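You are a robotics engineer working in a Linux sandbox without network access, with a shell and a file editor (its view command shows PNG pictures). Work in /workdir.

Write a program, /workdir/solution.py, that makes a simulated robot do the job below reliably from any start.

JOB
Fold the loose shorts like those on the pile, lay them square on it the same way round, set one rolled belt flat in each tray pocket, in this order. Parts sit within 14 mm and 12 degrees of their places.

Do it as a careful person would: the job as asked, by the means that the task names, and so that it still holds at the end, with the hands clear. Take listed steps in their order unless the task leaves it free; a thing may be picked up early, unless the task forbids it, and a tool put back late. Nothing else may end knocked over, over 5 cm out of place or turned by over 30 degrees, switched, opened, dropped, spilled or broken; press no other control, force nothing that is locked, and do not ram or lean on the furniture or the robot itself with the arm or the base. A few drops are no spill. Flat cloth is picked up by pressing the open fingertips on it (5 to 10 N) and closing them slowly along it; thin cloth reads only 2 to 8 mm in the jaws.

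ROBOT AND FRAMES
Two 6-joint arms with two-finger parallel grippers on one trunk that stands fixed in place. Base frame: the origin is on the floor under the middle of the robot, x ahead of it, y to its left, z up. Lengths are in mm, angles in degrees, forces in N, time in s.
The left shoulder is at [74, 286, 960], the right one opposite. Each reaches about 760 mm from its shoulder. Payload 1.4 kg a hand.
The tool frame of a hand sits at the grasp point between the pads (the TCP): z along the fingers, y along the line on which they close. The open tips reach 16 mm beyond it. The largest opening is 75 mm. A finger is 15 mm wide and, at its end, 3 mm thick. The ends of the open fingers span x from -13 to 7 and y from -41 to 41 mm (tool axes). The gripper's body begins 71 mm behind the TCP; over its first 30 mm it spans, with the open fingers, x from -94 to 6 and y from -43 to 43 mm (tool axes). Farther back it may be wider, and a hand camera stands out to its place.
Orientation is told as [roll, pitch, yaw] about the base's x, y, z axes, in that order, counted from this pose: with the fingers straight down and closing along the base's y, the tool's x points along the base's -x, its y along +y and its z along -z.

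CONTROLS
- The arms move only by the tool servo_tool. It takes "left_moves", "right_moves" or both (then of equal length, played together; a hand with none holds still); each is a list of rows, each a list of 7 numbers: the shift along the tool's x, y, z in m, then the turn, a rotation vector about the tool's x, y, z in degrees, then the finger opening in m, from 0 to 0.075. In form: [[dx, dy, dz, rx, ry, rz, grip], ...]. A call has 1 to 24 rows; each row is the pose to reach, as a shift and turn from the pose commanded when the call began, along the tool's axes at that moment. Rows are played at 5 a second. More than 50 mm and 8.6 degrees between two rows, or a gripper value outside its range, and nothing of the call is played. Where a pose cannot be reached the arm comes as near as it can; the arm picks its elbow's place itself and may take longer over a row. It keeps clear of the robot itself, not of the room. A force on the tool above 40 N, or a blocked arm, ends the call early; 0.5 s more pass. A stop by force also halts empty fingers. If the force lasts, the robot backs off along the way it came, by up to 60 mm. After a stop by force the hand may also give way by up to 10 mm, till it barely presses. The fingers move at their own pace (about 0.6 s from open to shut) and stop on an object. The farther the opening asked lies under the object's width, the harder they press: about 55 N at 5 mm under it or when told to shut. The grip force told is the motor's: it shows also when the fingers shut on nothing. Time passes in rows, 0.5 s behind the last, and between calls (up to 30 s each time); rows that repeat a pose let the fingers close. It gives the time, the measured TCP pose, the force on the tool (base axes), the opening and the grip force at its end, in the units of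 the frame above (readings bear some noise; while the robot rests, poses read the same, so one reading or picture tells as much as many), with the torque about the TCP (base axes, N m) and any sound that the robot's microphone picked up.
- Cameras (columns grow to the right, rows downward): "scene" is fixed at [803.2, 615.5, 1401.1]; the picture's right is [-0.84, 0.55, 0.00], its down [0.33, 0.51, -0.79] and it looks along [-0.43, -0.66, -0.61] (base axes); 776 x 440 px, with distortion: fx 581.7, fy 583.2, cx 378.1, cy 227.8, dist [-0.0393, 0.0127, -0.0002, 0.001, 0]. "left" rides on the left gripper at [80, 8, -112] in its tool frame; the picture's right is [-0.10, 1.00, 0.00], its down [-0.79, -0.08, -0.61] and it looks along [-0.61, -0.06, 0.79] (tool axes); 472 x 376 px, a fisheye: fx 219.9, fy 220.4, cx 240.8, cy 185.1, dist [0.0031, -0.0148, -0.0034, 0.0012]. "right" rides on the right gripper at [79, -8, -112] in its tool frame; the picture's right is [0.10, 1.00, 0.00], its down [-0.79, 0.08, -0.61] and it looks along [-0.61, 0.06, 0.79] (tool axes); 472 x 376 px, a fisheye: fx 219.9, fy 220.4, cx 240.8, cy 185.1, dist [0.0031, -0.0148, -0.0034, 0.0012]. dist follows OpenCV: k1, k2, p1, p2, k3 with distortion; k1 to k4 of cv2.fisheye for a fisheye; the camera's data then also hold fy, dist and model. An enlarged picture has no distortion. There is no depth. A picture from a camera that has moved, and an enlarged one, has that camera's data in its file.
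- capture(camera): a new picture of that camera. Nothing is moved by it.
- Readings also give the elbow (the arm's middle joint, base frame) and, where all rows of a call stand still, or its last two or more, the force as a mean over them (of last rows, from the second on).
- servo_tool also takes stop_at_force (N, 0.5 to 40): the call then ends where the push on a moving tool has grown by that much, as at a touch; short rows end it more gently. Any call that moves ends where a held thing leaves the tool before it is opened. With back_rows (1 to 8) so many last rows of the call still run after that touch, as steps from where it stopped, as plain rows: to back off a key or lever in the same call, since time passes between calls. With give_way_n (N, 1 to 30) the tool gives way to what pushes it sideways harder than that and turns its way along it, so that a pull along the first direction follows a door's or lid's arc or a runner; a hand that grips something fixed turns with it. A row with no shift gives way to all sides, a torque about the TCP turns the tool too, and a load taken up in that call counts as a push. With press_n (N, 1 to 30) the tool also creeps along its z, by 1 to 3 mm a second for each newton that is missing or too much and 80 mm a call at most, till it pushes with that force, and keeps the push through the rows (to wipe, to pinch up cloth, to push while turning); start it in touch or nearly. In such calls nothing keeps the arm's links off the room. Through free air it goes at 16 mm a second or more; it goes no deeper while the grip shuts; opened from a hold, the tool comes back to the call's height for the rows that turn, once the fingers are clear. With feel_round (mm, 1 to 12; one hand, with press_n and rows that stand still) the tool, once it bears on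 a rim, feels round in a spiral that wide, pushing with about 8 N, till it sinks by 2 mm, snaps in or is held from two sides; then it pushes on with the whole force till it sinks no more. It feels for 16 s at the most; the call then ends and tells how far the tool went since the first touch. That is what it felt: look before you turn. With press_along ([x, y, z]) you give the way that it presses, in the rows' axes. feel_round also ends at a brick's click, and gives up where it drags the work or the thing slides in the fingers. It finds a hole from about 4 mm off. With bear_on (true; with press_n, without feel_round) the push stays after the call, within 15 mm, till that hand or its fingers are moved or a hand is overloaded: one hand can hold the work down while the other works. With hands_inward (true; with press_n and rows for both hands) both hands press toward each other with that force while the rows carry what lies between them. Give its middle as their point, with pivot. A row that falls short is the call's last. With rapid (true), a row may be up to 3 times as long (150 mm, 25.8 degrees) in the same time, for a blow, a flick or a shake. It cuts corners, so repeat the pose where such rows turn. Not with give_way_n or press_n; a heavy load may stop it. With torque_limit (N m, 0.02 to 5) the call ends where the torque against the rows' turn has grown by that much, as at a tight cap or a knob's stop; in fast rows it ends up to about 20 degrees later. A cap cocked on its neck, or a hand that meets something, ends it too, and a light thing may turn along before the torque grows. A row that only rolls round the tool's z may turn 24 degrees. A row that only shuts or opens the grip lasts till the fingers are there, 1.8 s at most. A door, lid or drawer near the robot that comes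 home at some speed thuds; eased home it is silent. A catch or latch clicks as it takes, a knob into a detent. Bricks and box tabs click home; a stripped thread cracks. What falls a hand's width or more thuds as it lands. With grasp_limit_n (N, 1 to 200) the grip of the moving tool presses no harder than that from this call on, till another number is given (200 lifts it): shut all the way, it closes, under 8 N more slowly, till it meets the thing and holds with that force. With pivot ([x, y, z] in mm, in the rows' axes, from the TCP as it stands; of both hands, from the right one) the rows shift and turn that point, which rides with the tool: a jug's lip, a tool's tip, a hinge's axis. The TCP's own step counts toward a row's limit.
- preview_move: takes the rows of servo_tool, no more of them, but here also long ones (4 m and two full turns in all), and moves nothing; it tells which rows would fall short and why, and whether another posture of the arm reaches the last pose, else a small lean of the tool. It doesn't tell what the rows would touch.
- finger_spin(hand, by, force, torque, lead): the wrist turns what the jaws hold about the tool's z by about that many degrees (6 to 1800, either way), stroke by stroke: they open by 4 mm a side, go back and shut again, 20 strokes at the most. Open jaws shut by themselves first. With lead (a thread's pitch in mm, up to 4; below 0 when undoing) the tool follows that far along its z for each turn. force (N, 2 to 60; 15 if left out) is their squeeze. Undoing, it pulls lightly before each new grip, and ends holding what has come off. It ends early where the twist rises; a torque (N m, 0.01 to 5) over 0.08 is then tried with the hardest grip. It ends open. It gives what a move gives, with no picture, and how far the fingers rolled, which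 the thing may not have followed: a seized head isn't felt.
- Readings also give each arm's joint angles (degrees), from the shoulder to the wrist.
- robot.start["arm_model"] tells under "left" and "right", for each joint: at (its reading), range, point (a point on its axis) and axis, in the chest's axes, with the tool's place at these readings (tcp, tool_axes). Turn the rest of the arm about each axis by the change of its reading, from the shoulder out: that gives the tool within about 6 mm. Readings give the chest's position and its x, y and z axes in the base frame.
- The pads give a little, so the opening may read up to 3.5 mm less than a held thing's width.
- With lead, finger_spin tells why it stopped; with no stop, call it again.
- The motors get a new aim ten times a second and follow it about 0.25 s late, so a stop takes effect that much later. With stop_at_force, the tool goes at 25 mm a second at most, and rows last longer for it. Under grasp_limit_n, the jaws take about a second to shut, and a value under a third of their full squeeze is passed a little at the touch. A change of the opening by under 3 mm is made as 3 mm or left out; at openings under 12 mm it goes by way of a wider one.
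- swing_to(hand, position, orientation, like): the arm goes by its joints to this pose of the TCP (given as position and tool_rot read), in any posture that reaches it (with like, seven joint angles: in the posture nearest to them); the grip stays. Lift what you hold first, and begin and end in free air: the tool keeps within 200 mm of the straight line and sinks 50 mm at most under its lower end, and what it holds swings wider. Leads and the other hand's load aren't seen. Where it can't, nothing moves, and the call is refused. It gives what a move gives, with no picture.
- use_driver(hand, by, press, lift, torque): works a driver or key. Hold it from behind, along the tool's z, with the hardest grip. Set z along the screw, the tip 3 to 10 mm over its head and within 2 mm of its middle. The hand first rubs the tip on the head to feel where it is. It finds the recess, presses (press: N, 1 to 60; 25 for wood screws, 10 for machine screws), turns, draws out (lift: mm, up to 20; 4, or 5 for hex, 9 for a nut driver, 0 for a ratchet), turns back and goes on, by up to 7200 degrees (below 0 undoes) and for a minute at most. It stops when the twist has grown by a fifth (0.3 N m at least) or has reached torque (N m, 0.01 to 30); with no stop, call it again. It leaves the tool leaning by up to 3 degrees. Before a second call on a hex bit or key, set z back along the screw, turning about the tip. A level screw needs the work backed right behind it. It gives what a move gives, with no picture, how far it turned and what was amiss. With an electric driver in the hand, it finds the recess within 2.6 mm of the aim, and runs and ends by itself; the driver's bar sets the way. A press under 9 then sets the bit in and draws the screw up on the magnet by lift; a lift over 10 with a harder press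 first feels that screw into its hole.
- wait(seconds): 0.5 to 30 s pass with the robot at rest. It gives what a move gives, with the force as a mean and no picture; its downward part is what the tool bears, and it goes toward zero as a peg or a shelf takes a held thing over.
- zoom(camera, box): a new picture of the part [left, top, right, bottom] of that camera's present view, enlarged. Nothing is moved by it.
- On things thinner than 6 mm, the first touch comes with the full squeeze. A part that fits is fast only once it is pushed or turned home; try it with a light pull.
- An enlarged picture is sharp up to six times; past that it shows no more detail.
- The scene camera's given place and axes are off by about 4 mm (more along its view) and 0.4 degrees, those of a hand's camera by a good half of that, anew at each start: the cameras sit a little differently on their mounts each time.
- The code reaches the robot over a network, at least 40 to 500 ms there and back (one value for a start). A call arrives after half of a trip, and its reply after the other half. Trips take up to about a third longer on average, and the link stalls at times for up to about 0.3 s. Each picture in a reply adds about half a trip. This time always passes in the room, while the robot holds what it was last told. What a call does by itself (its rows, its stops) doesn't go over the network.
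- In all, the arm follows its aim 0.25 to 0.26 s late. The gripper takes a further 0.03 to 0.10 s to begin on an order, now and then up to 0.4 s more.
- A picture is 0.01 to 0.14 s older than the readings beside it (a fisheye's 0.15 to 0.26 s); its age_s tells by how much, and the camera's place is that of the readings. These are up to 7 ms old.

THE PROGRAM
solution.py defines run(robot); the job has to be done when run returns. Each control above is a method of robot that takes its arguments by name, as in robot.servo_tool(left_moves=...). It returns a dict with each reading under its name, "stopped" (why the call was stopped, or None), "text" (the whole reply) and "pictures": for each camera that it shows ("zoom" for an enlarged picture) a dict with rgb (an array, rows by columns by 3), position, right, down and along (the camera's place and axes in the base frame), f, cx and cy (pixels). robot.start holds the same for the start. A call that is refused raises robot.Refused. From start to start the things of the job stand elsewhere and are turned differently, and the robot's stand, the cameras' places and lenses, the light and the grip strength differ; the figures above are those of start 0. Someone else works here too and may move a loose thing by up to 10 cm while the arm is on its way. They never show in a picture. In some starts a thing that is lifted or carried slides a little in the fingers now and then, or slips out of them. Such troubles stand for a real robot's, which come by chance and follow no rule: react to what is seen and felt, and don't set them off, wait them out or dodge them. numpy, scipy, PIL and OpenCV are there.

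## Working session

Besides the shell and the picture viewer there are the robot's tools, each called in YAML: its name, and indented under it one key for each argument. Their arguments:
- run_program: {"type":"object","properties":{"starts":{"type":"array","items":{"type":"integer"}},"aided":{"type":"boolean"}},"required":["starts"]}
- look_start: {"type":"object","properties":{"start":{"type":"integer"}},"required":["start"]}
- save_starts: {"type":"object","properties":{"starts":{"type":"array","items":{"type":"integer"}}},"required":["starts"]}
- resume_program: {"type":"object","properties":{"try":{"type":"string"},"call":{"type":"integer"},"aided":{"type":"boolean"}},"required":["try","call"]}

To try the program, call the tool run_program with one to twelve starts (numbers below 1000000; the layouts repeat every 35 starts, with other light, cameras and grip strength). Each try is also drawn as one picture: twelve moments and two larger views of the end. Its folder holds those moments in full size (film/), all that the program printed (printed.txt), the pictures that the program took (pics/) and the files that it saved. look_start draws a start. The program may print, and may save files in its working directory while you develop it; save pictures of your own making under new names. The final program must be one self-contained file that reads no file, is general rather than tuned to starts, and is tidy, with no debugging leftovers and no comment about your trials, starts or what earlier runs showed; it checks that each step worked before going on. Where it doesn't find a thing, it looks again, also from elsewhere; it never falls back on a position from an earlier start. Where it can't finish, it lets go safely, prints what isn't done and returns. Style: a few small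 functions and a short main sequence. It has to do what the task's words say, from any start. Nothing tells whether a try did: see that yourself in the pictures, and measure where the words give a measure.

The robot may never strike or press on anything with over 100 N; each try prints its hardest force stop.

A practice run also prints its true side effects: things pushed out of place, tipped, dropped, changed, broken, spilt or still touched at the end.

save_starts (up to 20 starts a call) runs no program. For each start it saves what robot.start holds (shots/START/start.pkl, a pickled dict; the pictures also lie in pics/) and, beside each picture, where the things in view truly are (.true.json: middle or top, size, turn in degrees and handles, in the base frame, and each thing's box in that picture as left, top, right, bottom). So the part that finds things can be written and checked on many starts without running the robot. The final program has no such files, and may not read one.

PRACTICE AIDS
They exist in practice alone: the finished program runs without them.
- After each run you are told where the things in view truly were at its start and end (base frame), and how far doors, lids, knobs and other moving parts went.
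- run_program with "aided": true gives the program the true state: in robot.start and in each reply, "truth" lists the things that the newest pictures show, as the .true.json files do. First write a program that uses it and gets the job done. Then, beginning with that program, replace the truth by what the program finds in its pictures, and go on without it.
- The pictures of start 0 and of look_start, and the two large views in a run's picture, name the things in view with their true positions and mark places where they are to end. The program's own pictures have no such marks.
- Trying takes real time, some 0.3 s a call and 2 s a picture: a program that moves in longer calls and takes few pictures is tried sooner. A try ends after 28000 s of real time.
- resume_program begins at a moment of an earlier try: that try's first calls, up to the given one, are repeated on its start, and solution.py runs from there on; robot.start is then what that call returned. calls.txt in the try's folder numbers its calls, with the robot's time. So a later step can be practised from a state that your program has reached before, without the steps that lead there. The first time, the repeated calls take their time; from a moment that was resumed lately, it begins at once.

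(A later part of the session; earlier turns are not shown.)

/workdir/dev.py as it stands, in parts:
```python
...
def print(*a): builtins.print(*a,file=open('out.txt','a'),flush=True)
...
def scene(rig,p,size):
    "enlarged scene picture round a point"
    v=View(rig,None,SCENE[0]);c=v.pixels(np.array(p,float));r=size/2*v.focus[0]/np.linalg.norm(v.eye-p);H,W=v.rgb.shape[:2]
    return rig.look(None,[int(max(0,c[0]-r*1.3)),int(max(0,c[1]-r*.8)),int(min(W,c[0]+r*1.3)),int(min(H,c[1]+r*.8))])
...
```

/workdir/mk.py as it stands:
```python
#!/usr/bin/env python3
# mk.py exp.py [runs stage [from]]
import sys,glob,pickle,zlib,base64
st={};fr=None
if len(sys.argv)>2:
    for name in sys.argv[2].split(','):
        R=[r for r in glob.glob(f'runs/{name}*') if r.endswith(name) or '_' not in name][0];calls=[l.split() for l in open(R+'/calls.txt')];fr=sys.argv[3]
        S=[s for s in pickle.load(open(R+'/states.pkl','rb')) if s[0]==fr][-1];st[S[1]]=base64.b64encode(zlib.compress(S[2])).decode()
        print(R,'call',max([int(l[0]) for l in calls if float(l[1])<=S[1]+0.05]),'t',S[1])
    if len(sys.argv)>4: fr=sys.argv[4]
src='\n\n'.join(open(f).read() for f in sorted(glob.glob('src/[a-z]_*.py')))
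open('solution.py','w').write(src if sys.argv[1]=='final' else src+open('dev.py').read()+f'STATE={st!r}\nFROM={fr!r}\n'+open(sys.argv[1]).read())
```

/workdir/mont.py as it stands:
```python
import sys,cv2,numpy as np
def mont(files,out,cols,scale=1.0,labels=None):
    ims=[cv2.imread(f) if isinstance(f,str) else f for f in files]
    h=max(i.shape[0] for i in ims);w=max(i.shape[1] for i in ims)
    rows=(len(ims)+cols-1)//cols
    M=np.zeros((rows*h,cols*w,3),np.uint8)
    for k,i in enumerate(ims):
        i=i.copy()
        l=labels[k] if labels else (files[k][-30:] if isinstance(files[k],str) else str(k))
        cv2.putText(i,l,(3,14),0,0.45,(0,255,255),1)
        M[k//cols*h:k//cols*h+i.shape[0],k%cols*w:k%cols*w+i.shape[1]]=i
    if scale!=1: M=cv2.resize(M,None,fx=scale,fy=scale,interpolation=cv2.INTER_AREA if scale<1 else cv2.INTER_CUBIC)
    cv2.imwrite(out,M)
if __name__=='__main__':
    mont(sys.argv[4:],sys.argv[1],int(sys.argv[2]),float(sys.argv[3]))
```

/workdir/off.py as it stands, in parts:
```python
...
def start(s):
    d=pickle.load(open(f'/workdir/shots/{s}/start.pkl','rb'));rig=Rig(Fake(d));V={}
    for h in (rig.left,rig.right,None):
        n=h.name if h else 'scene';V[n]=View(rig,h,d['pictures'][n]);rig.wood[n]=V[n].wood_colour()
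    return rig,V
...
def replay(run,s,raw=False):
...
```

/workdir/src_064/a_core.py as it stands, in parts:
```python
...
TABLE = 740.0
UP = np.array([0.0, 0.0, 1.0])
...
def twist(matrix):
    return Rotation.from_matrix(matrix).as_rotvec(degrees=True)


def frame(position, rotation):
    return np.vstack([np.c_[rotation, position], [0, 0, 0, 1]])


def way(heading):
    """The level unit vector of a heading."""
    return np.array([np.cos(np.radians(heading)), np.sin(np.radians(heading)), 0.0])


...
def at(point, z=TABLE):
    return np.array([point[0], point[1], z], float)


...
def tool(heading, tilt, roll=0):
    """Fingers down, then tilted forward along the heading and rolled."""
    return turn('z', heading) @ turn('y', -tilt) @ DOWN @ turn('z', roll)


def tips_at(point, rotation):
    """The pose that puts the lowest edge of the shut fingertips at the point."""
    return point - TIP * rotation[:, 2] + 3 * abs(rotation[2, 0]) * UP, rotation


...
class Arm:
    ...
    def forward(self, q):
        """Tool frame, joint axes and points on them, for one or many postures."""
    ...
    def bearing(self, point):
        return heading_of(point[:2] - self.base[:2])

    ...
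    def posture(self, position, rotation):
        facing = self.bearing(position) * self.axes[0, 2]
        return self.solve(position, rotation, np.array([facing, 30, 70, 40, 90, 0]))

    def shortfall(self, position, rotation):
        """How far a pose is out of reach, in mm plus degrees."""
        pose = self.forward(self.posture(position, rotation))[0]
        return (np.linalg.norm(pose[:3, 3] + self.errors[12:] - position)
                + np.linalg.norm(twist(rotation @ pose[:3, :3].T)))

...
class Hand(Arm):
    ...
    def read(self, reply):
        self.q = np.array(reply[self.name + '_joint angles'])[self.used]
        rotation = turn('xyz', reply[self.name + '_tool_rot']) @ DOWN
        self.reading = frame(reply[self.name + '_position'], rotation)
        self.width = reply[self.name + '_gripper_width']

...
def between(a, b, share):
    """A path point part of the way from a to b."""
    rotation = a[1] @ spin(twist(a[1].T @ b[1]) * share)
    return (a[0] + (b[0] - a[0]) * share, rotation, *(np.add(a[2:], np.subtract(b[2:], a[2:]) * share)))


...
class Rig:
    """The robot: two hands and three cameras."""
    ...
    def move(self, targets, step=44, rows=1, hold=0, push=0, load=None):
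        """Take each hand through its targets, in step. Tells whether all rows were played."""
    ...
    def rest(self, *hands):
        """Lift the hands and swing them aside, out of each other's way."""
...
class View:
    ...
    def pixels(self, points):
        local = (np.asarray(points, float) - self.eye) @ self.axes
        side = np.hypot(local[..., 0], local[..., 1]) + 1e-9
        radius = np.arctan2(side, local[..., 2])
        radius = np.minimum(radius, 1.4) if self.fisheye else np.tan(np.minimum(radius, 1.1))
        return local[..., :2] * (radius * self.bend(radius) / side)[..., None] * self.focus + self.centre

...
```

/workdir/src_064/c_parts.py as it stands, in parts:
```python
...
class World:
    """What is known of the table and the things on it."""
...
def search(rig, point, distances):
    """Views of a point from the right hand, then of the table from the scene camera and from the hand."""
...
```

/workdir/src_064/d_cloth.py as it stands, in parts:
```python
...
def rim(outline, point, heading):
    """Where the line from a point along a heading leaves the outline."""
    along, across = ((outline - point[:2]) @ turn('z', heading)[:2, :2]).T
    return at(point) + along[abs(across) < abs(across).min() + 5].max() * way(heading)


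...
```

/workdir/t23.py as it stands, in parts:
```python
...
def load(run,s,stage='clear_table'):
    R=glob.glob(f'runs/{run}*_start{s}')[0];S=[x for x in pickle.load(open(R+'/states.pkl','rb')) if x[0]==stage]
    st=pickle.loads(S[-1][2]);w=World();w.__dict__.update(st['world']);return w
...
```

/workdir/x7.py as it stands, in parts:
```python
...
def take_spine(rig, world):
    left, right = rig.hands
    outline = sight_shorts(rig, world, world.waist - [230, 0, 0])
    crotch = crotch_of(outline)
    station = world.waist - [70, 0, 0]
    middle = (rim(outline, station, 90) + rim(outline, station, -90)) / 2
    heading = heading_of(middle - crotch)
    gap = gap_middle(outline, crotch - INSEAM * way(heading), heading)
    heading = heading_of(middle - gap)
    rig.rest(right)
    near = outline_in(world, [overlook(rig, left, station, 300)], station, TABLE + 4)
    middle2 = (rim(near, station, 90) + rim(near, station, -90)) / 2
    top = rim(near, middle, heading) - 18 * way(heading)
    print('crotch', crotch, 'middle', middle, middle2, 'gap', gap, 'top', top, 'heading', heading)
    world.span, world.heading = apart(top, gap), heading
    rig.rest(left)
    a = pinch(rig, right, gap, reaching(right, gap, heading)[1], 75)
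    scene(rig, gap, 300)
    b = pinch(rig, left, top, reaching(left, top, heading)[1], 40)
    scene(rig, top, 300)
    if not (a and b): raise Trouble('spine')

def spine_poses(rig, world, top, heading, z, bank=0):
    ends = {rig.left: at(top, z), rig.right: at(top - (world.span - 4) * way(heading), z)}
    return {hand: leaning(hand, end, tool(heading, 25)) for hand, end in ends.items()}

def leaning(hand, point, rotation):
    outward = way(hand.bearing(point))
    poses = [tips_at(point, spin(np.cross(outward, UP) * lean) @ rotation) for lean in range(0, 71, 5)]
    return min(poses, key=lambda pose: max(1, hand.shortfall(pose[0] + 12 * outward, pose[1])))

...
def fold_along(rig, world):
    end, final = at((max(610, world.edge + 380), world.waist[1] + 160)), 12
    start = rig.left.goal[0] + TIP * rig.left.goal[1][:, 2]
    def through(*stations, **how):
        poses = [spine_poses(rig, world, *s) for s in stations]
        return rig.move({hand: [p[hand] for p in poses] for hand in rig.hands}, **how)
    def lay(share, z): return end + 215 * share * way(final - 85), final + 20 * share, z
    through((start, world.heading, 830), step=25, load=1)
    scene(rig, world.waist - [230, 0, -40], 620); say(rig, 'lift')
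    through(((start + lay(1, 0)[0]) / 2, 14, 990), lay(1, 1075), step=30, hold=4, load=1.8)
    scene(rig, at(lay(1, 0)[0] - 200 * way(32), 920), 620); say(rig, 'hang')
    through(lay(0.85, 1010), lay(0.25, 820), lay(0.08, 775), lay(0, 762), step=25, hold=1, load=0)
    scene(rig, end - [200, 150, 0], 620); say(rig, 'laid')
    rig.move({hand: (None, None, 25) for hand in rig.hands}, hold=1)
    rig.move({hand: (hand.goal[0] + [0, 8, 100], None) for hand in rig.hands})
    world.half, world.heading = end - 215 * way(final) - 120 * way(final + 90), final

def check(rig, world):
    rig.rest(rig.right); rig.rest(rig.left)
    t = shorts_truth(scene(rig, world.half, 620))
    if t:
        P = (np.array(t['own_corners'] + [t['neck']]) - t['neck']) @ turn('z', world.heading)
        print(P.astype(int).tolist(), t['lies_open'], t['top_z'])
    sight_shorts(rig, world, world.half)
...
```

```bash
cd /workdir && cat > t32.py <<'E'
from off import *
import re,collections
rig,V=start(0);H={'left':rig.left,'right':rig.right}
D=sum((pickle.load(open(f'runs/067_start{s}/prev.pkl','rb')) for s in (0,1)),[])
def chain(h,q):
    pose,axes,pts=h.forward(q);p=pose[:3,3];Rm=pose[:3,:3];T=lambda *v:p+Rm@v
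    w=pts[4]+axes[4]*((pts[3]-pts[4])@axes[4])
    return np.array([(pts[1],pts[2]),(pts[2],pts[3]),(pts[3],w),(w,pts[4]),(w,pts[5]),(pts[5],T(-44,0,-85)),(T(-30,0,-70),T(0,0,0)),(T(0,0,-112),T(80,0,-112)),(T(-44,-40,-85),T(-44,40,-85)),(pts[2],pts[2]),(pts[3],pts[3])])
N='upper fore link4 motor5 link5 body fing cam rack elbow w1'.split()
if __name__=='__main__':
  S=[]
  for name,A,path,text in D:
    a=H[name];b=H['left' if name=='right' else 'right'];ca=chain(a,a.posture(*A))
    m=re.search(r'(\w+) hand would fall short: row [\d, ]+\(row (\d+): ([^;]*); short by ([\d.]+) mm',text)
    if not m: S.append((0,ca,chain(b,b.posture(*path[-1]))));continue
    if m[1]!=b.name or 'other arm' not in m[3] or int(m[2])<3: continue
    i=int(m[2])-2;sh=float(m[4]);st=np.linalg.norm(path[i][0]-path[i-1][0])
    if sh>st+3: continue
    p,Rm,*_=between((*path[i],0,0),(*path[i-1],0,0),sh/st);S.append((1,ca,chain(b,b.posture(p,Rm))))
  t=np.linspace(0,1,15)[:,None];f=lambda c:c[:,:1]*(1-t)+c[:,1:]*t
  Dm=np.array([np.linalg.norm(f(s[1])[:,None,:,None]-f(s[2])[None,:,None,:],axis=-1).min((2,3)) for s in S]);hit=np.array([s[0] for s in S])>0
  def res(r):
    g=(Dm-r[:,None]-r[None]).min((1,2));return np.where(hit,g,np.minimum(g,0))
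  best=min((least_squares(res,np.random.uniform(30,60,Dm.shape[1]),loss='soft_l1',f_scale=4) for _ in range(40)),key=lambda f:f.cost);e=res(best.x)
  print(dict(zip(N,best.x.round().tolist())),np.percentile(e[hit],[2,10,50,90,98]),(e[~hit]<-5).sum())
  G=(Dm-best.x[:,None]-best.x[None])[hit].reshape(hit.sum(),-1).argmin(1);print(collections.Counter(tuple(N[k] for k in sorted(divmod(int(g),Dm.shape[1]))) for g in G).most_common(12))
  np.save('v/radii.npy',best.x)
E
python3 t32.py
```

```text
{'upper': 34.0, 'fore': 32.0, 'link4': 49.0, 'motor5': 49.0, 'link5': -98.0, 'body': 7.0, 'fing': 30.0, 'cam': -1.0, 'rack': 27.0, 'elbow': 81.0, 'w1': 62.0} [-35.18 -18.46   0.08  20.25  38.41] 9
[(('motor5', 'w1'), 63), (('motor5', 'motor5'), 26), (('fing', 'w1'), 25), (('motor5', 'rack'), 21), (('rack', 'w1'), 19), (('fore', 'motor5'), 19), (('cam', 'rack'), 14), (('motor5', 'cam'), 14), (('motor5', 'fing'), 13), (('rack', 'rack'), 12), (('link4', 'motor5'), 11), (('motor5', 'elbow'), 11)]
```

```bash
cd /workdir && cat > x8.py <<'E'
import re
def prow(hand, poses):
    out=[]
    for p,R in poses:
        row=np.linalg.inv(hand.ordered)@frame(p,R);out.append([*(row[:3,3]/1000).tolist(),*twist(row[:3,:3]).tolist(),0.06])
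    return out
def reaching(hand, point, heading, least=0):
    poses = [tips_at(point, tool(heading, tilt)) for tilt in range(least, 76, 5)]
    misses = [max(1, hand.shortfall(position + 8 * way(hand.bearing(point)), rotation)) for position, rotation in poses]
    return poses[np.argmin(misses)],least+5*np.argmin(misses),min(misses)
def run(robot):
    rig=Rig(robot);rig.rest(*rig.hands);L,R=rig.hands
    for far,near in ((L,R),(R,L)):
      for ym in (-40,20,80,140,200,260):
        for head in (-15,0,15):
          for xm in (665,710):
            M=at((xm,ym));F,ft,miss=reaching(far,M,head)
            if miss>2: continue
            o=[]
            for tilt in (0,15,30,45,60):
                spans=list(range(260,421,20))[::-1]
                spans=[s for s in spans if near.shortfall(*tips_at(M-s*way(head),tool(head,tilt)))<1 and (tips_at(M-s*way(head),tool(head,tilt))[0]-tool(head,tilt)@[44,0,135])[0]>170]
                if not spans: o.append('  --   ');continue
                N=[tips_at(M-s*way(head),tool(head,tilt)) for s in spans]
                up=lambda P:(P[0]+150*UP,P[1])
                r=robot.preview_move(**{near.name+'_moves':prow(near,[up(N[0]),N[0],N[0],N[0]]+N),far.name+'_moves':prow(far,[far.goal,far.goal,(F[0]+[-40,150*far.side,60],F[1]),F]+[F]*len(N))})
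                bad=[int(k) for m in re.findall(r'fall short: row ([\d, ]+)\(',r['text']) for k in m.split(',')]
                ok=[s for i,s in enumerate(spans) if i+5<min([b for b in bad if b>=5]+[99])]
                o.append(f'{ok[-1]}-{ok[0]}' if ok else '   x   ')
            print(far.name,'far',xm,ym,'head',head,'tilt',ft,o)
E
./mk.py x8.py
```

```text
(no output)
```

run_program:
  starts: [1]

```text
start 1: the program ran to its end; ended at 22 s after 192 calls; force stops 0; side effects: none; picture: runs/068_start1/film.png
truly, at the start (base frame, mm): blue work shorts middle [444.0, 148.0, 773.0], its own corners (two of the hem, then the upper outer ends) [[395.0, 148.0, 741.0], [431.0, 39.0, 741.0], [539.0, 53.0, 747.0], [533.0, 178.0, 742.0]], the middle of its top edge [489.0, 85.0, 741.0], 18% lying open; orange tray middle [676.0, -133.0, 751.0], turned 76.0 degrees; rolled belt middle [535.0, -155.0, 758.0], turned 87.0 degrees; rolled belt middle [409.0, -327.0, 758.0], turned -90.0 degrees; rolled belt middle [328.0, -203.0, 758.0], turned 162.0 degrees; rolled belt middle [423.0, -213.0, 758.0], turned -161.0 degrees; clip body middle [320.0, -460.0, 759.0], turned -86.0 degrees; clip body middle [405.0, -464.0, 759.0], turned -97.0 degrees; clip body middle [490.0, -468.0, 759.0], turned -81.0 degrees; lot tag middle [565.0, -460.0, 759.0], turned -82.0 degrees
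truly, at the end (base frame, mm): blue work shorts middle [444.0, 148.0, 773.0], its own corners (two of the hem, then the upper outer ends) [[395.0, 148.0, 741.0], [431.0, 39.0, 741.0], [539.0, 53.0, 747.0], [533.0, 178.0, 742.0]], the middle of its top edge [489.0, 85.0, 741.0], 18% lying open; orange tray middle [676.0, -133.0, 751.0], turned 76.0 degrees; rolled belt middle [535.0, -155.0, 758.0], turned 87.0 degrees; rolled belt middle [409.0, -327.0, 758.0], turned -90.0 degrees; rolled belt middle [328.0, -203.0, 758.0], turned 162.0 degrees; rolled belt middle [423.0, -213.0, 758.0], turned -161.0 degrees; clip body middle [320.0, -460.0, 759.0], turned -86.0 degrees; clip body middle [405.0, -464.0, 759.0], turned -97.0 degrees; clip body middle [490.0, -468.0, 759.0], turned -81.0 degrees; folded work shorts middle [473.0, 581.0, 764.0], turned -91.0 degrees; folded work shorts middle [465.0, 570.0, 748.0], turned -94.0 degrees; lot tag middle [565.0, -460.0, 759.0], turned -82.0 degrees; looped wire rope middle [330.0, -765.0, 759.0], turned -90.0 degrees
```

```bash
cd /workdir; r=$(ls runs | tail -1); echo $r; cat runs/$r/out.txt | tr -d "',"
```

```text
068_start1
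left far 665 -40 head -15 tilt 55 [   x       x       x    320-420 260-400]
left far 710 -40 head -15 tilt 70 [   x       x       x       x    360-420]
left far 665 -40 head 0 tilt 60 [400-420    x       x       x       x   ]
left far 665 -40 head 15 tilt 75 [380-420    x       x       x    260-340]
left far 665 20 head -15 tilt 45 [   x       x       x    260-420 260-400]
left far 710 20 head -15 tilt 55 [   x       x       x       x       x   ]
left far 665 20 head 0 tilt 50 [360-420    x       x       x       x   ]
left far 710 20 head 0 tilt 60 [   x       x    320-420    x       x   ]
left far 665 20 head 15 tilt 55 [360-420    x       x       x       x   ]
left far 710 20 head 15 tilt 75 [380-420 340-420    x       x       x   ]
left far 665 80 head -15 tilt 40 [   x       x       x       x       x   ]
left far 710 80 head -15 tilt 50 [  --      --       x       x       x   ]
left far 665 80 head 0 tilt 40 [420-420 340-420    x       x       x   ]
left far 710 80 head 0 tilt 50 [   x       x       x       x       x   ]
left far 665 80 head 15 tilt 45 [320-420    x       x       x       x   ]
left far 710 80 head 15 tilt 60 [380-420 320-420    x       x       x   ]
left far 665 140 head -15 tilt 35 [  --      --      --      --      --   ]
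left far 710 140 head -15 tilt 45 [  --      --      --      --      --   ]
left far 665 140 head 0 tilt 35 [   x    280-420    x    260-400 260-380]
left far 710 140 head 0 tilt 45 [   x       x       x    380-420    x   ]
left far 665 140 head 15 tilt 40 [320-420    x       x       x       x   ]
left far 710 140 head 15 tilt 50 [360-420 320-420    x       x       x   ]
left far 665 200 head -15 tilt 30 [  --      --      --      --      --   ]
left far 710 200 head -15 tilt 40 [  --      --      --      --      --   ]
left far 665 200 head 0 tilt 30 [  --       x       x       x       x   ]
left far 710 200 head 0 tilt 40 [  --      --       x       x    300-420]
left far 665 200 head 15 tilt 35 [340-420    x       x       x       x   ]
left far 710 200 head 15 tilt 45 [380-420 320-420    x       x       x   ]
left far 665 260 head -15 tilt 30 [  --      --      --      --      --   ]
left far 710 260 head -15 tilt 40 [  --      --      --      --      --   ]
left far 665 260 head 0 tilt 30 [  --      --      --      --      --   ]
left far 710 260 head 0 tilt 40 [  --      --      --      --      --   ]
left far 665 260 head 15 tilt 30 [420-420    x       x       x       x   ]
left far 710 260 head 15 tilt 40 [  --       x       x       x       x   ]
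right far 665 -40 head -15 tilt 50 [340-420    x       x       x       x   ]
right far 710 -40 head -15 tilt 70 [400-420 340-420    x       x       x   ]
right far 665 -40 head 0 tilt 45 [340-420    x       x       x       x   ]
right far 710 -40 head 0 tilt 60 [   x       x       x       x       x   ]
right far 665 -40 head 15 tilt 45 [   x       x       x       x       x   ]
right far 710 -40 head 15 tilt 55 [   x       x       x       x       x   ]
right far 665 20 head -15 tilt 70 [380-420    x       x       x       x   ]
right far 665 20 head 0 tilt 55 [380-420    x       x       x       x   ]
right far 710 20 head 0 tilt 75 [   x       x       x       x       x   ]
right far 665 20 head 15 tilt 50 [   x       x       x    340-420 260-400]
right far 710 20 head 15 tilt 65 [   x       x       x       x    320-420]
right far 665 80 head 0 tilt 75 [420-420 260-420    x       x       x   ]
right far 665 80 head 15 tilt 60 [   x       x       x       x       x   ]
```

```bash
cd /workdir && python3 - <<'E'
s=open('x8.py').read().split('def run')[0]+'''
def run(robot):
    rig=Rig(robot);rig.rest(*rig.hands);far,near=rig.hands
    for ym in (-40,20,80,140,200,260):
        for head in (0,10,20):
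          for xm in (665,710):
            M=at((xm,ym));F,ft,miss=reaching(far,M,head)
            if miss>2: continue
            o=[]
            for tilt in (0,15,30,45,60):
              c=''
              for s in (280,310,340,370):
                N=tips_at(M-s*way(head),tool(head,tilt))
                if near.shortfall(*N)>1: c+='-';continue
                up=lambda P:(P[0]+100*UP,P[1])
                r=robot.preview_move(**{near.name+'_moves':prow(near,[up(N),N,N,N,N]),far.name+'_moves':prow(far,[far.goal,far.goal,(F[0]+[-10,150,80],F[1]),(F[0]+[0,60,0],F[1]),F])})
                t=r['text'];c+='.' if 'every row' in t else 'b' if 'body' in t else 'r' if 'right hand' in t else 'X' if 'other arm' in t else '?'
              o.append(c)
            print(xm,ym,'head',head,'tilt',ft,*o)
'''
open('x8.py','w').write(s)
E
./mk.py x8.py
```

```text
(no output)
```

run_program:
  starts: [1]

```text
start 1: the program ran to its end; ended at 34 s after 499 calls; force stops 0; side effects: none; picture: runs/069_start1/film.png
truly, at the start (base frame, mm): blue work shorts middle [444.0, 148.0, 773.0], its own corners (two of the hem, then the upper outer ends) [[395.0, 148.0, 741.0], [431.0, 39.0, 741.0], [539.0, 53.0, 747.0], [533.0, 178.0, 742.0]], the middle of its top edge [489.0, 85.0, 741.0], 18% lying open; orange tray middle [676.0, -133.0, 751.0], turned 76.0 degrees; rolled belt middle [535.0, -155.0, 758.0], turned 87.0 degrees; rolled belt middle [409.0, -327.0, 758.0], turned -90.0 degrees; rolled belt middle [328.0, -203.0, 758.0], turned 162.0 degrees; rolled belt middle [423.0, -213.0, 758.0], turned -161.0 degrees; clip body middle [320.0, -460.0, 759.0], turned -86.0 degrees; clip body middle [405.0, -464.0, 759.0], turned -97.0 degrees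; clip body middle [490.0, -468.0, 759.0], turned -81.0 degrees; lot tag middle [565.0, -460.0, 759.0], turned -82.0 degrees
truly, at the end (base frame, mm): blue work shorts middle [444.0, 148.0, 773.0], its own corners (two of the hem, then the upper outer ends) [[395.0, 148.0, 741.0], [431.0, 39.0, 741.0], [539.0, 53.0, 747.0], [533.0, 178.0, 742.0]], the middle of its top edge [489.0, 85.0, 741.0], 18% lying open; orange tray middle [676.0, -133.0, 751.0], turned 76.0 degrees; rolled belt middle [535.0, -155.0, 758.0], turned 87.0 degrees; rolled belt middle [409.0, -327.0, 758.0], turned -90.0 degrees; rolled belt middle [328.0, -203.0, 758.0], turned 162.0 degrees; rolled belt middle [423.0, -213.0, 758.0], turned -161.0 degrees; clip body middle [320.0, -460.0, 759.0], turned -86.0 degrees; clip body middle [405.0, -464.0, 759.0], turned -97.0 degrees; clip body middle [490.0, -468.0, 759.0], turned -81.0 degrees; folded work shorts middle [473.0, 581.0, 764.0], turned -91.0 degrees; folded work shorts middle [465.0, 570.0, 748.0], turned -94.0 degrees; lot tag middle [565.0, -460.0, 759.0], turned -82.0 degrees; looped wire rope middle [330.0, -765.0, 759.0], turned -90.0 degrees
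```

```bash
cd /workdir; r=$(ls runs | tail -1); echo $r; cat runs/$r/out.txt | tr -d "',"
```

```text
069_start1
665 -40 head 0 tilt 60 XXXX XX.b X..b ..bb ..bb
665 -40 head 10 tilt 70 XXXX XX.. X..b ..bb ..bb
665 20 head 0 tilt 50 XXX. XX.b ...b ..bb ..bb
710 20 head 0 tilt 60 rXXX XXXX XXXX .... ....
665 20 head 10 tilt 55 XXX. X... ...b ..bb ..bb
710 20 head 10 tilt 70 XXXX XXX. X... .... ....
665 20 head 20 tilt 60 XXX. X... .... ...b ...b
665 80 head 0 tilt 40 rXXX XX.b ...b ..bb ..bb
710 80 head 0 tilt 50 --XX XXXX XX.X .... ....
665 80 head 10 tilt 45 XX.. .... ...b ..bb ..bb
710 80 head 10 tilt 55 -XXX XX.. .... .... ....
665 80 head 20 tilt 50 XX.. .... .... ...b ...b
710 80 head 20 tilt 65 rXX. XX.. .... .... ....
665 140 head 0 tilt 35 ---X rXXb ...b ..bb ..bb
710 140 head 0 tilt 45 ---- --rX XXXX .XX. ....
665 140 head 10 tilt 35 -r.. .... ...b ..bb ..bb
710 140 head 10 tilt 50 --r. rX.. .... .... ....
665 140 head 20 tilt 40 r... .... .... ...b ...b
710 140 head 20 tilt 55 -rX. X... .... .... ....
665 200 head 0 tilt 30 ---- ---- --rb XXbb ..bb
710 200 head 0 tilt 40 ---- ---- ---r -XXX ....
665 200 head 10 tilt 35 ---r -r.. ...b ..bb ..bb
710 200 head 10 tilt 45 ---- --r. .... .... ....
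665 200 head 20 tilt 35 --.. .... .... ...b ...b
710 200 head 20 tilt 45 ---. -... .... .... ....
665 260 head 0 tilt 30 ---- ---- ---- ---- ----
710 260 head 0 tilt 40 ---- ---- ---- ---- ----
665 260 head 10 tilt 30 ---- ---- -rXb ..bb ..bb
710 260 head 10 tilt 40 ---- ---- --rX XXX. ....
665 260 head 20 tilt 30 ---- -r.. .... ...b ...b
710 260 head 20 tilt 45 ---- --r. r... .... ....
```

```bash
cd /workdir && python3 - <<'E'
s=open('x7.py').read()
s=s.replace("""    scene(rig, gap, 300)
""","""    scene(rig, gap, 300)
    rig.move({right: leaning(right, at(gap, TABLE + 22), tool(heading, 0), 50)})
""")
s=s.replace("return {hand: leaning(hand, end, tool(heading, 25)) for hand, end in ends.items()}","return {hand: leaning(hand, end, tool(heading, 0), 45 if hand is rig.right else 25) for hand, end in ends.items()}")
s=s.replace("def leaning(hand, point, rotation):","def leaning(hand, point, rotation, least):").replace("for lean in range(0, 71, 5)]","for lean in range(least, 86, 5)]")
s=s.replace("    middle2 = (rim(near, station, 90) + rim(near, station, -90)) / 2\n","").replace("middle, middle2,","middle,")
s=s.replace("yc + 160","yc + 150").replace("world.waist[1] + 160","world.waist[1] + 150")
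open('x7.py','w').write(s)
E
cat > coll.py <<'E'
from t32 import *
RAD=np.load('v/radii.npy');_t=np.linspace(0,1,15)[:,None]
def gap(P):
    c=[chain(h,h.posture(*P[h])) for h in P];f=lambda c:c[:,:1]*(1-_t)+c[:,1:]*_t
    return int((np.linalg.norm(f(c[0])[:,None,:,None]-f(c[1])[None,:,None,:],axis=-1).min((2,3))-RAD[:,None]-RAD[None]).min())
E
cat > t30.py <<'E'
from coll import *
exec(open('x7.py').read().split('INSEAM = ')[0])
for yc,edge in ((0,240),(50,290),(50,140),(120,190),(200,290),(180,190)):
    w=World();w.waist=at((660,yc));w.edge=edge;w.span=300
    end, final = at((max(610, edge + 380), yc + 150)), 12
    lay=lambda share,z:(end + 215 * share * way(final - 85), final + 20 * share, z)
    s=w.waist-[6,0,0]
    P=[spine_poses(rig,w,*x) for x in [(s,0,755),(s,0,830),((s+lay(1,0)[0])/2,14,990),lay(1,1075),lay(.85,1010),lay(.25,820),lay(0,762)]]
    for h in rig.hands: print(yc,edge,h.name,dry(h,[p[h] for p in P])[:2],P[3][h][0].astype(int),P[-1][h][0].astype(int),[int(np.degrees(np.arccos(-p[h][1][2,2]))) for p in P],int(min((p[h][0]-p[h][1]@[44,0,135])[0] for p in P)))
    print('   gaps',[gap(p) for p in P])
E
python3 t30.py;./mk.py x7.py 064_start30 carry_hem take_spine
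```

```text
0 240 left (0, 5) [ 669  -47 1080] [613 151 777] [45, 45, 59, 74, 65, 29, 25] 578
0 240 right (0, 6) [ 420 -215 1088] [324  79 774] [45, 45, 45, 45, 45, 45, 45] 307
   gaps [139, 139, 146, 169, 162, 155, 137]
50 290 left (0, 9) [ 718    0 1078] [660 201 776] [39, 39, 59, 84, 70, 40, 35] 599
50 290 right (0, 6) [ 471 -165 1088] [373 129 774] [45, 45, 45, 45, 45, 45, 45] 327
   gaps [136, 119, 142, 167, 156, 142, 114]
50 140 left (0, 9) [ 659    1 1081] [603 201 777] [39, 39, 55, 70, 55, 24, 25] 569
50 140 right (0, 6) [ 411 -166 1088] [314 128 774] [45, 45, 45, 45, 45, 45, 45] 304
   gaps [136, 119, 144, 165, 161, 134, 130]
120 190 left (0, 6) [ 659   69 1084] [603 270 777] [34, 34, 50, 59, 50, 24, 25] 575
120 190 right (0, 6) [ 412  -98 1088] [315 198 774] [45, 45, 45, 45, 45, 45, 45] 311
   gaps [107, 86, 137, 158, 156, 111, 106]
200 290 left (0, 5) [ 718  147 1082] [662 349 777] [29, 29, 55, 70, 59, 34, 30] 598
200 290 right (0, 7) [ 472  -18 1088] [375 278 774] [45, 45, 45, 45, 45, 45, 45] 343
   gaps [71, 41, 111, 150, 144, 66, 35]
180 190 left (0, 6) [ 659  128 1084] [603 329 777] [29, 34, 50, 59, 50, 24, 25] 570
180 190 right (0, 6) [ 412  -39 1088] [315 258 774] [45, 45, 45, 45, 45, 45, 45] 315
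   gaps [75, 69, 117, 152, 150, 84, 83]
runs/064_start30 call 265 t 363.4
```

resume_program:
  try: "064_start30"
  call: 265
  aided: true

```text
start 30: the program ran to its end; ended at 454 s after 59 calls; force stops 0; side effects: none; picture: runs/070_start30/film.png
truly, at the start (base frame, mm): blue work shorts middle [477.0, 528.0, 773.0], its own corners (two of the hem, then the upper outer ends) [[429.0, 537.0, 741.0], [444.0, 423.0, 741.0], [552.0, 416.0, 747.0], [570.0, 541.0, 742.0]], the middle of its top edge [509.0, 457.0, 741.0], 18% lying open; orange tray middle [703.0, 32.0, 751.0], turned -54.0 degrees; rolled belt middle [357.0, -5.0, 758.0], turned 134.0 degrees; rolled belt middle [500.0, -77.0, 758.0], turned 36.0 degrees; rolled belt middle [539.0, 293.0, 758.0], turned -92.0 degrees; rolled belt middle [503.0, 212.0, 758.0], turned 11.0 degrees; looped wire rope middle [380.0, -465.0, 759.0], turned -90.0 degrees; rope rest middle [380.0, -450.0, 747.0], turned -90.0 degrees; clip body middle [370.0, -160.0, 759.0], turned -86.0 degrees; clip body middle [455.0, -164.0, 759.0], turned -97.0 degrees; clip body middle [540.0, -168.0, 759.0], turned -81.0 degrees; clip saddle middle [375.0, -730.0, 744.0], turned -96.0 degrees; clip saddle middle [460.0, -730.0, 744.0], turned -85.0 degrees; lot tag middle [615.0, -160.0, 759.0], turned -82.0 degrees
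truly, at the end (base frame, mm): blue work shorts middle [504.0, 205.0, 750.0], its own corners (two of the hem, then the upper outer ends) [[317.0, 27.0, 771.0], [400.0, -1.0, 765.0], [728.0, 190.0, 750.0], [710.0, 239.0, 741.0]], the middle of its top edge [690.0, 358.0, 764.0], 43% lying open; orange tray middle [747.0, -151.0, 751.0], turned -89.0 degrees; rolled belt middle [618.0, -279.0, 758.0], turned 91.0 degrees; rolled belt middle [613.0, -361.0, 758.0], turned 3.0 degrees; rolled belt middle [614.0, -529.0, 758.0], turned 164.0 degrees; rolled belt middle [615.0, -445.0, 758.0], turned -53.0 degrees; clip body middle [370.0, -160.0, 759.0], turned -86.0 degrees; clip body middle [455.0, -164.0, 759.0], turned -97.0 degrees; clip body middle [540.0, -168.0, 759.0], turned -81.0 degrees; lot tag middle [615.0, -160.0, 759.0], turned -82.0 degrees
```

```bash
cd /workdir; r=$(ls runs | tail -1); echo $r; cat runs/$r/out.txt; cat > pv.py <<'E'
# pv.py run start first [cols] [scale]: logged pictures in order
from off import *
run=sys.argv[1];ims=[];lab=[]
for s in map(int,sys.argv[2].split(',')):
    rig,V=replay(run,s);sel=sys.argv[3]
    W=[V[int(i)] for i in sel.split(',')] if sel[-1].isdigit() else [v for v in V if any(t in v.name+':'+v.e['tag'] for t in sel.split(','))]
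    for v in W:
        im=(255*(v.rgb[...,::-1]/255.)**.75).astype(np.uint8).copy()
        for t in v.truth or []:
            for k,q in enumerate(t.get('own_corners',[])): cv2.circle(im,tuple(map(int,v.pixels(q))),4,[(0,0,255),(0,255,0),(0,255,255),(255,0,255)][k],-1)
        k=min(560/im.shape[1],380/im.shape[0]);ims.append(cv2.resize(im,None,fx=k,fy=k,interpolation=cv2.INTER_AREA));lab.append(f'{s} {V.index(v)} {v.e["tag"]}')
mont(ims,'v/a.png',int(sys.argv[4]) if len(sys.argv)>4 else 3,float(sys.argv[5]) if len(sys.argv)>5 else .8,lab)
E
python3 pv.py ${r:0:3} 30 scene:,check
```

```text
070_start30
== take_spine t 0 real 3
crotch [458. 204. 740.] middle [645. 207. 740.] gap [412.9 210.  740. ] top [716.1 206.1 740. ] heading -0.728249499250727
399 pinch ( right [412.9 210.  740. ] R 75) -> True
      w 0.0 3.6
421 pinch ( left [716.1 206.1 740. ] R 40) -> True
      w 6.9 3.6
== fold_along t 422.2 real 132
lift t=424.8 l p=[703.5 206.8 835.1] e=[-0.4 -1.1 -7.5] re=[ 0.5  0.4 -0.3] w=6.7 q=[ 5 66 45 21 85  8]
lift t=424.8 r p=[412.6 200.1 839. ] e=[ 2.2 -0.6 -3.5] re=[ 0.3 -0.3 -0.4] w=3.6 q=[51 52 73  8 88 48]
hang t=430.0 l p=[ 718.8  146.3 1083.9] e=[ 1.  -1.5  2.7] re=[-0.2 -0.7 -0.4] w=5.0 q=[ 7 49 44 13 82 45]
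hang t=430.0 r p=[ 472.6  -16.  1087.8] e=[ 2.8  4.6 -0.6] re=[ 0.6 -0.3  0.1] w=3.4 q=[35 22 61 50 91 -2]
laid t=436.3 l p=[662.9 348.9 781.9] e=[ 2.  -0.4  5.1] re=[-0.  -0.5  0. ] w=4.8 q=[-6 70 41 35 86  8]
laid t=436.3 r p=[378.9 272.8 776.1] e=[ 6.9 -5.1  1.4] re=[-0.6 -0.6 -0.8] w=3.6 q=[58 71 48 14 89 41]
== check t 439.1 real 197
   !! 439.9 servo_tool None ['right hand out of reach, approached as far as the arm can: row 1 (row 1: the arm would meet the other arm; short by 28.0 mm and 1.0 degrees)']
[[-433, -246, 6], [-358, -290, 0], [2, -172, -13], [-5, -120, -22], [0, 0, 0]] 0.43 794.0
== end t 452.1 real 206
```

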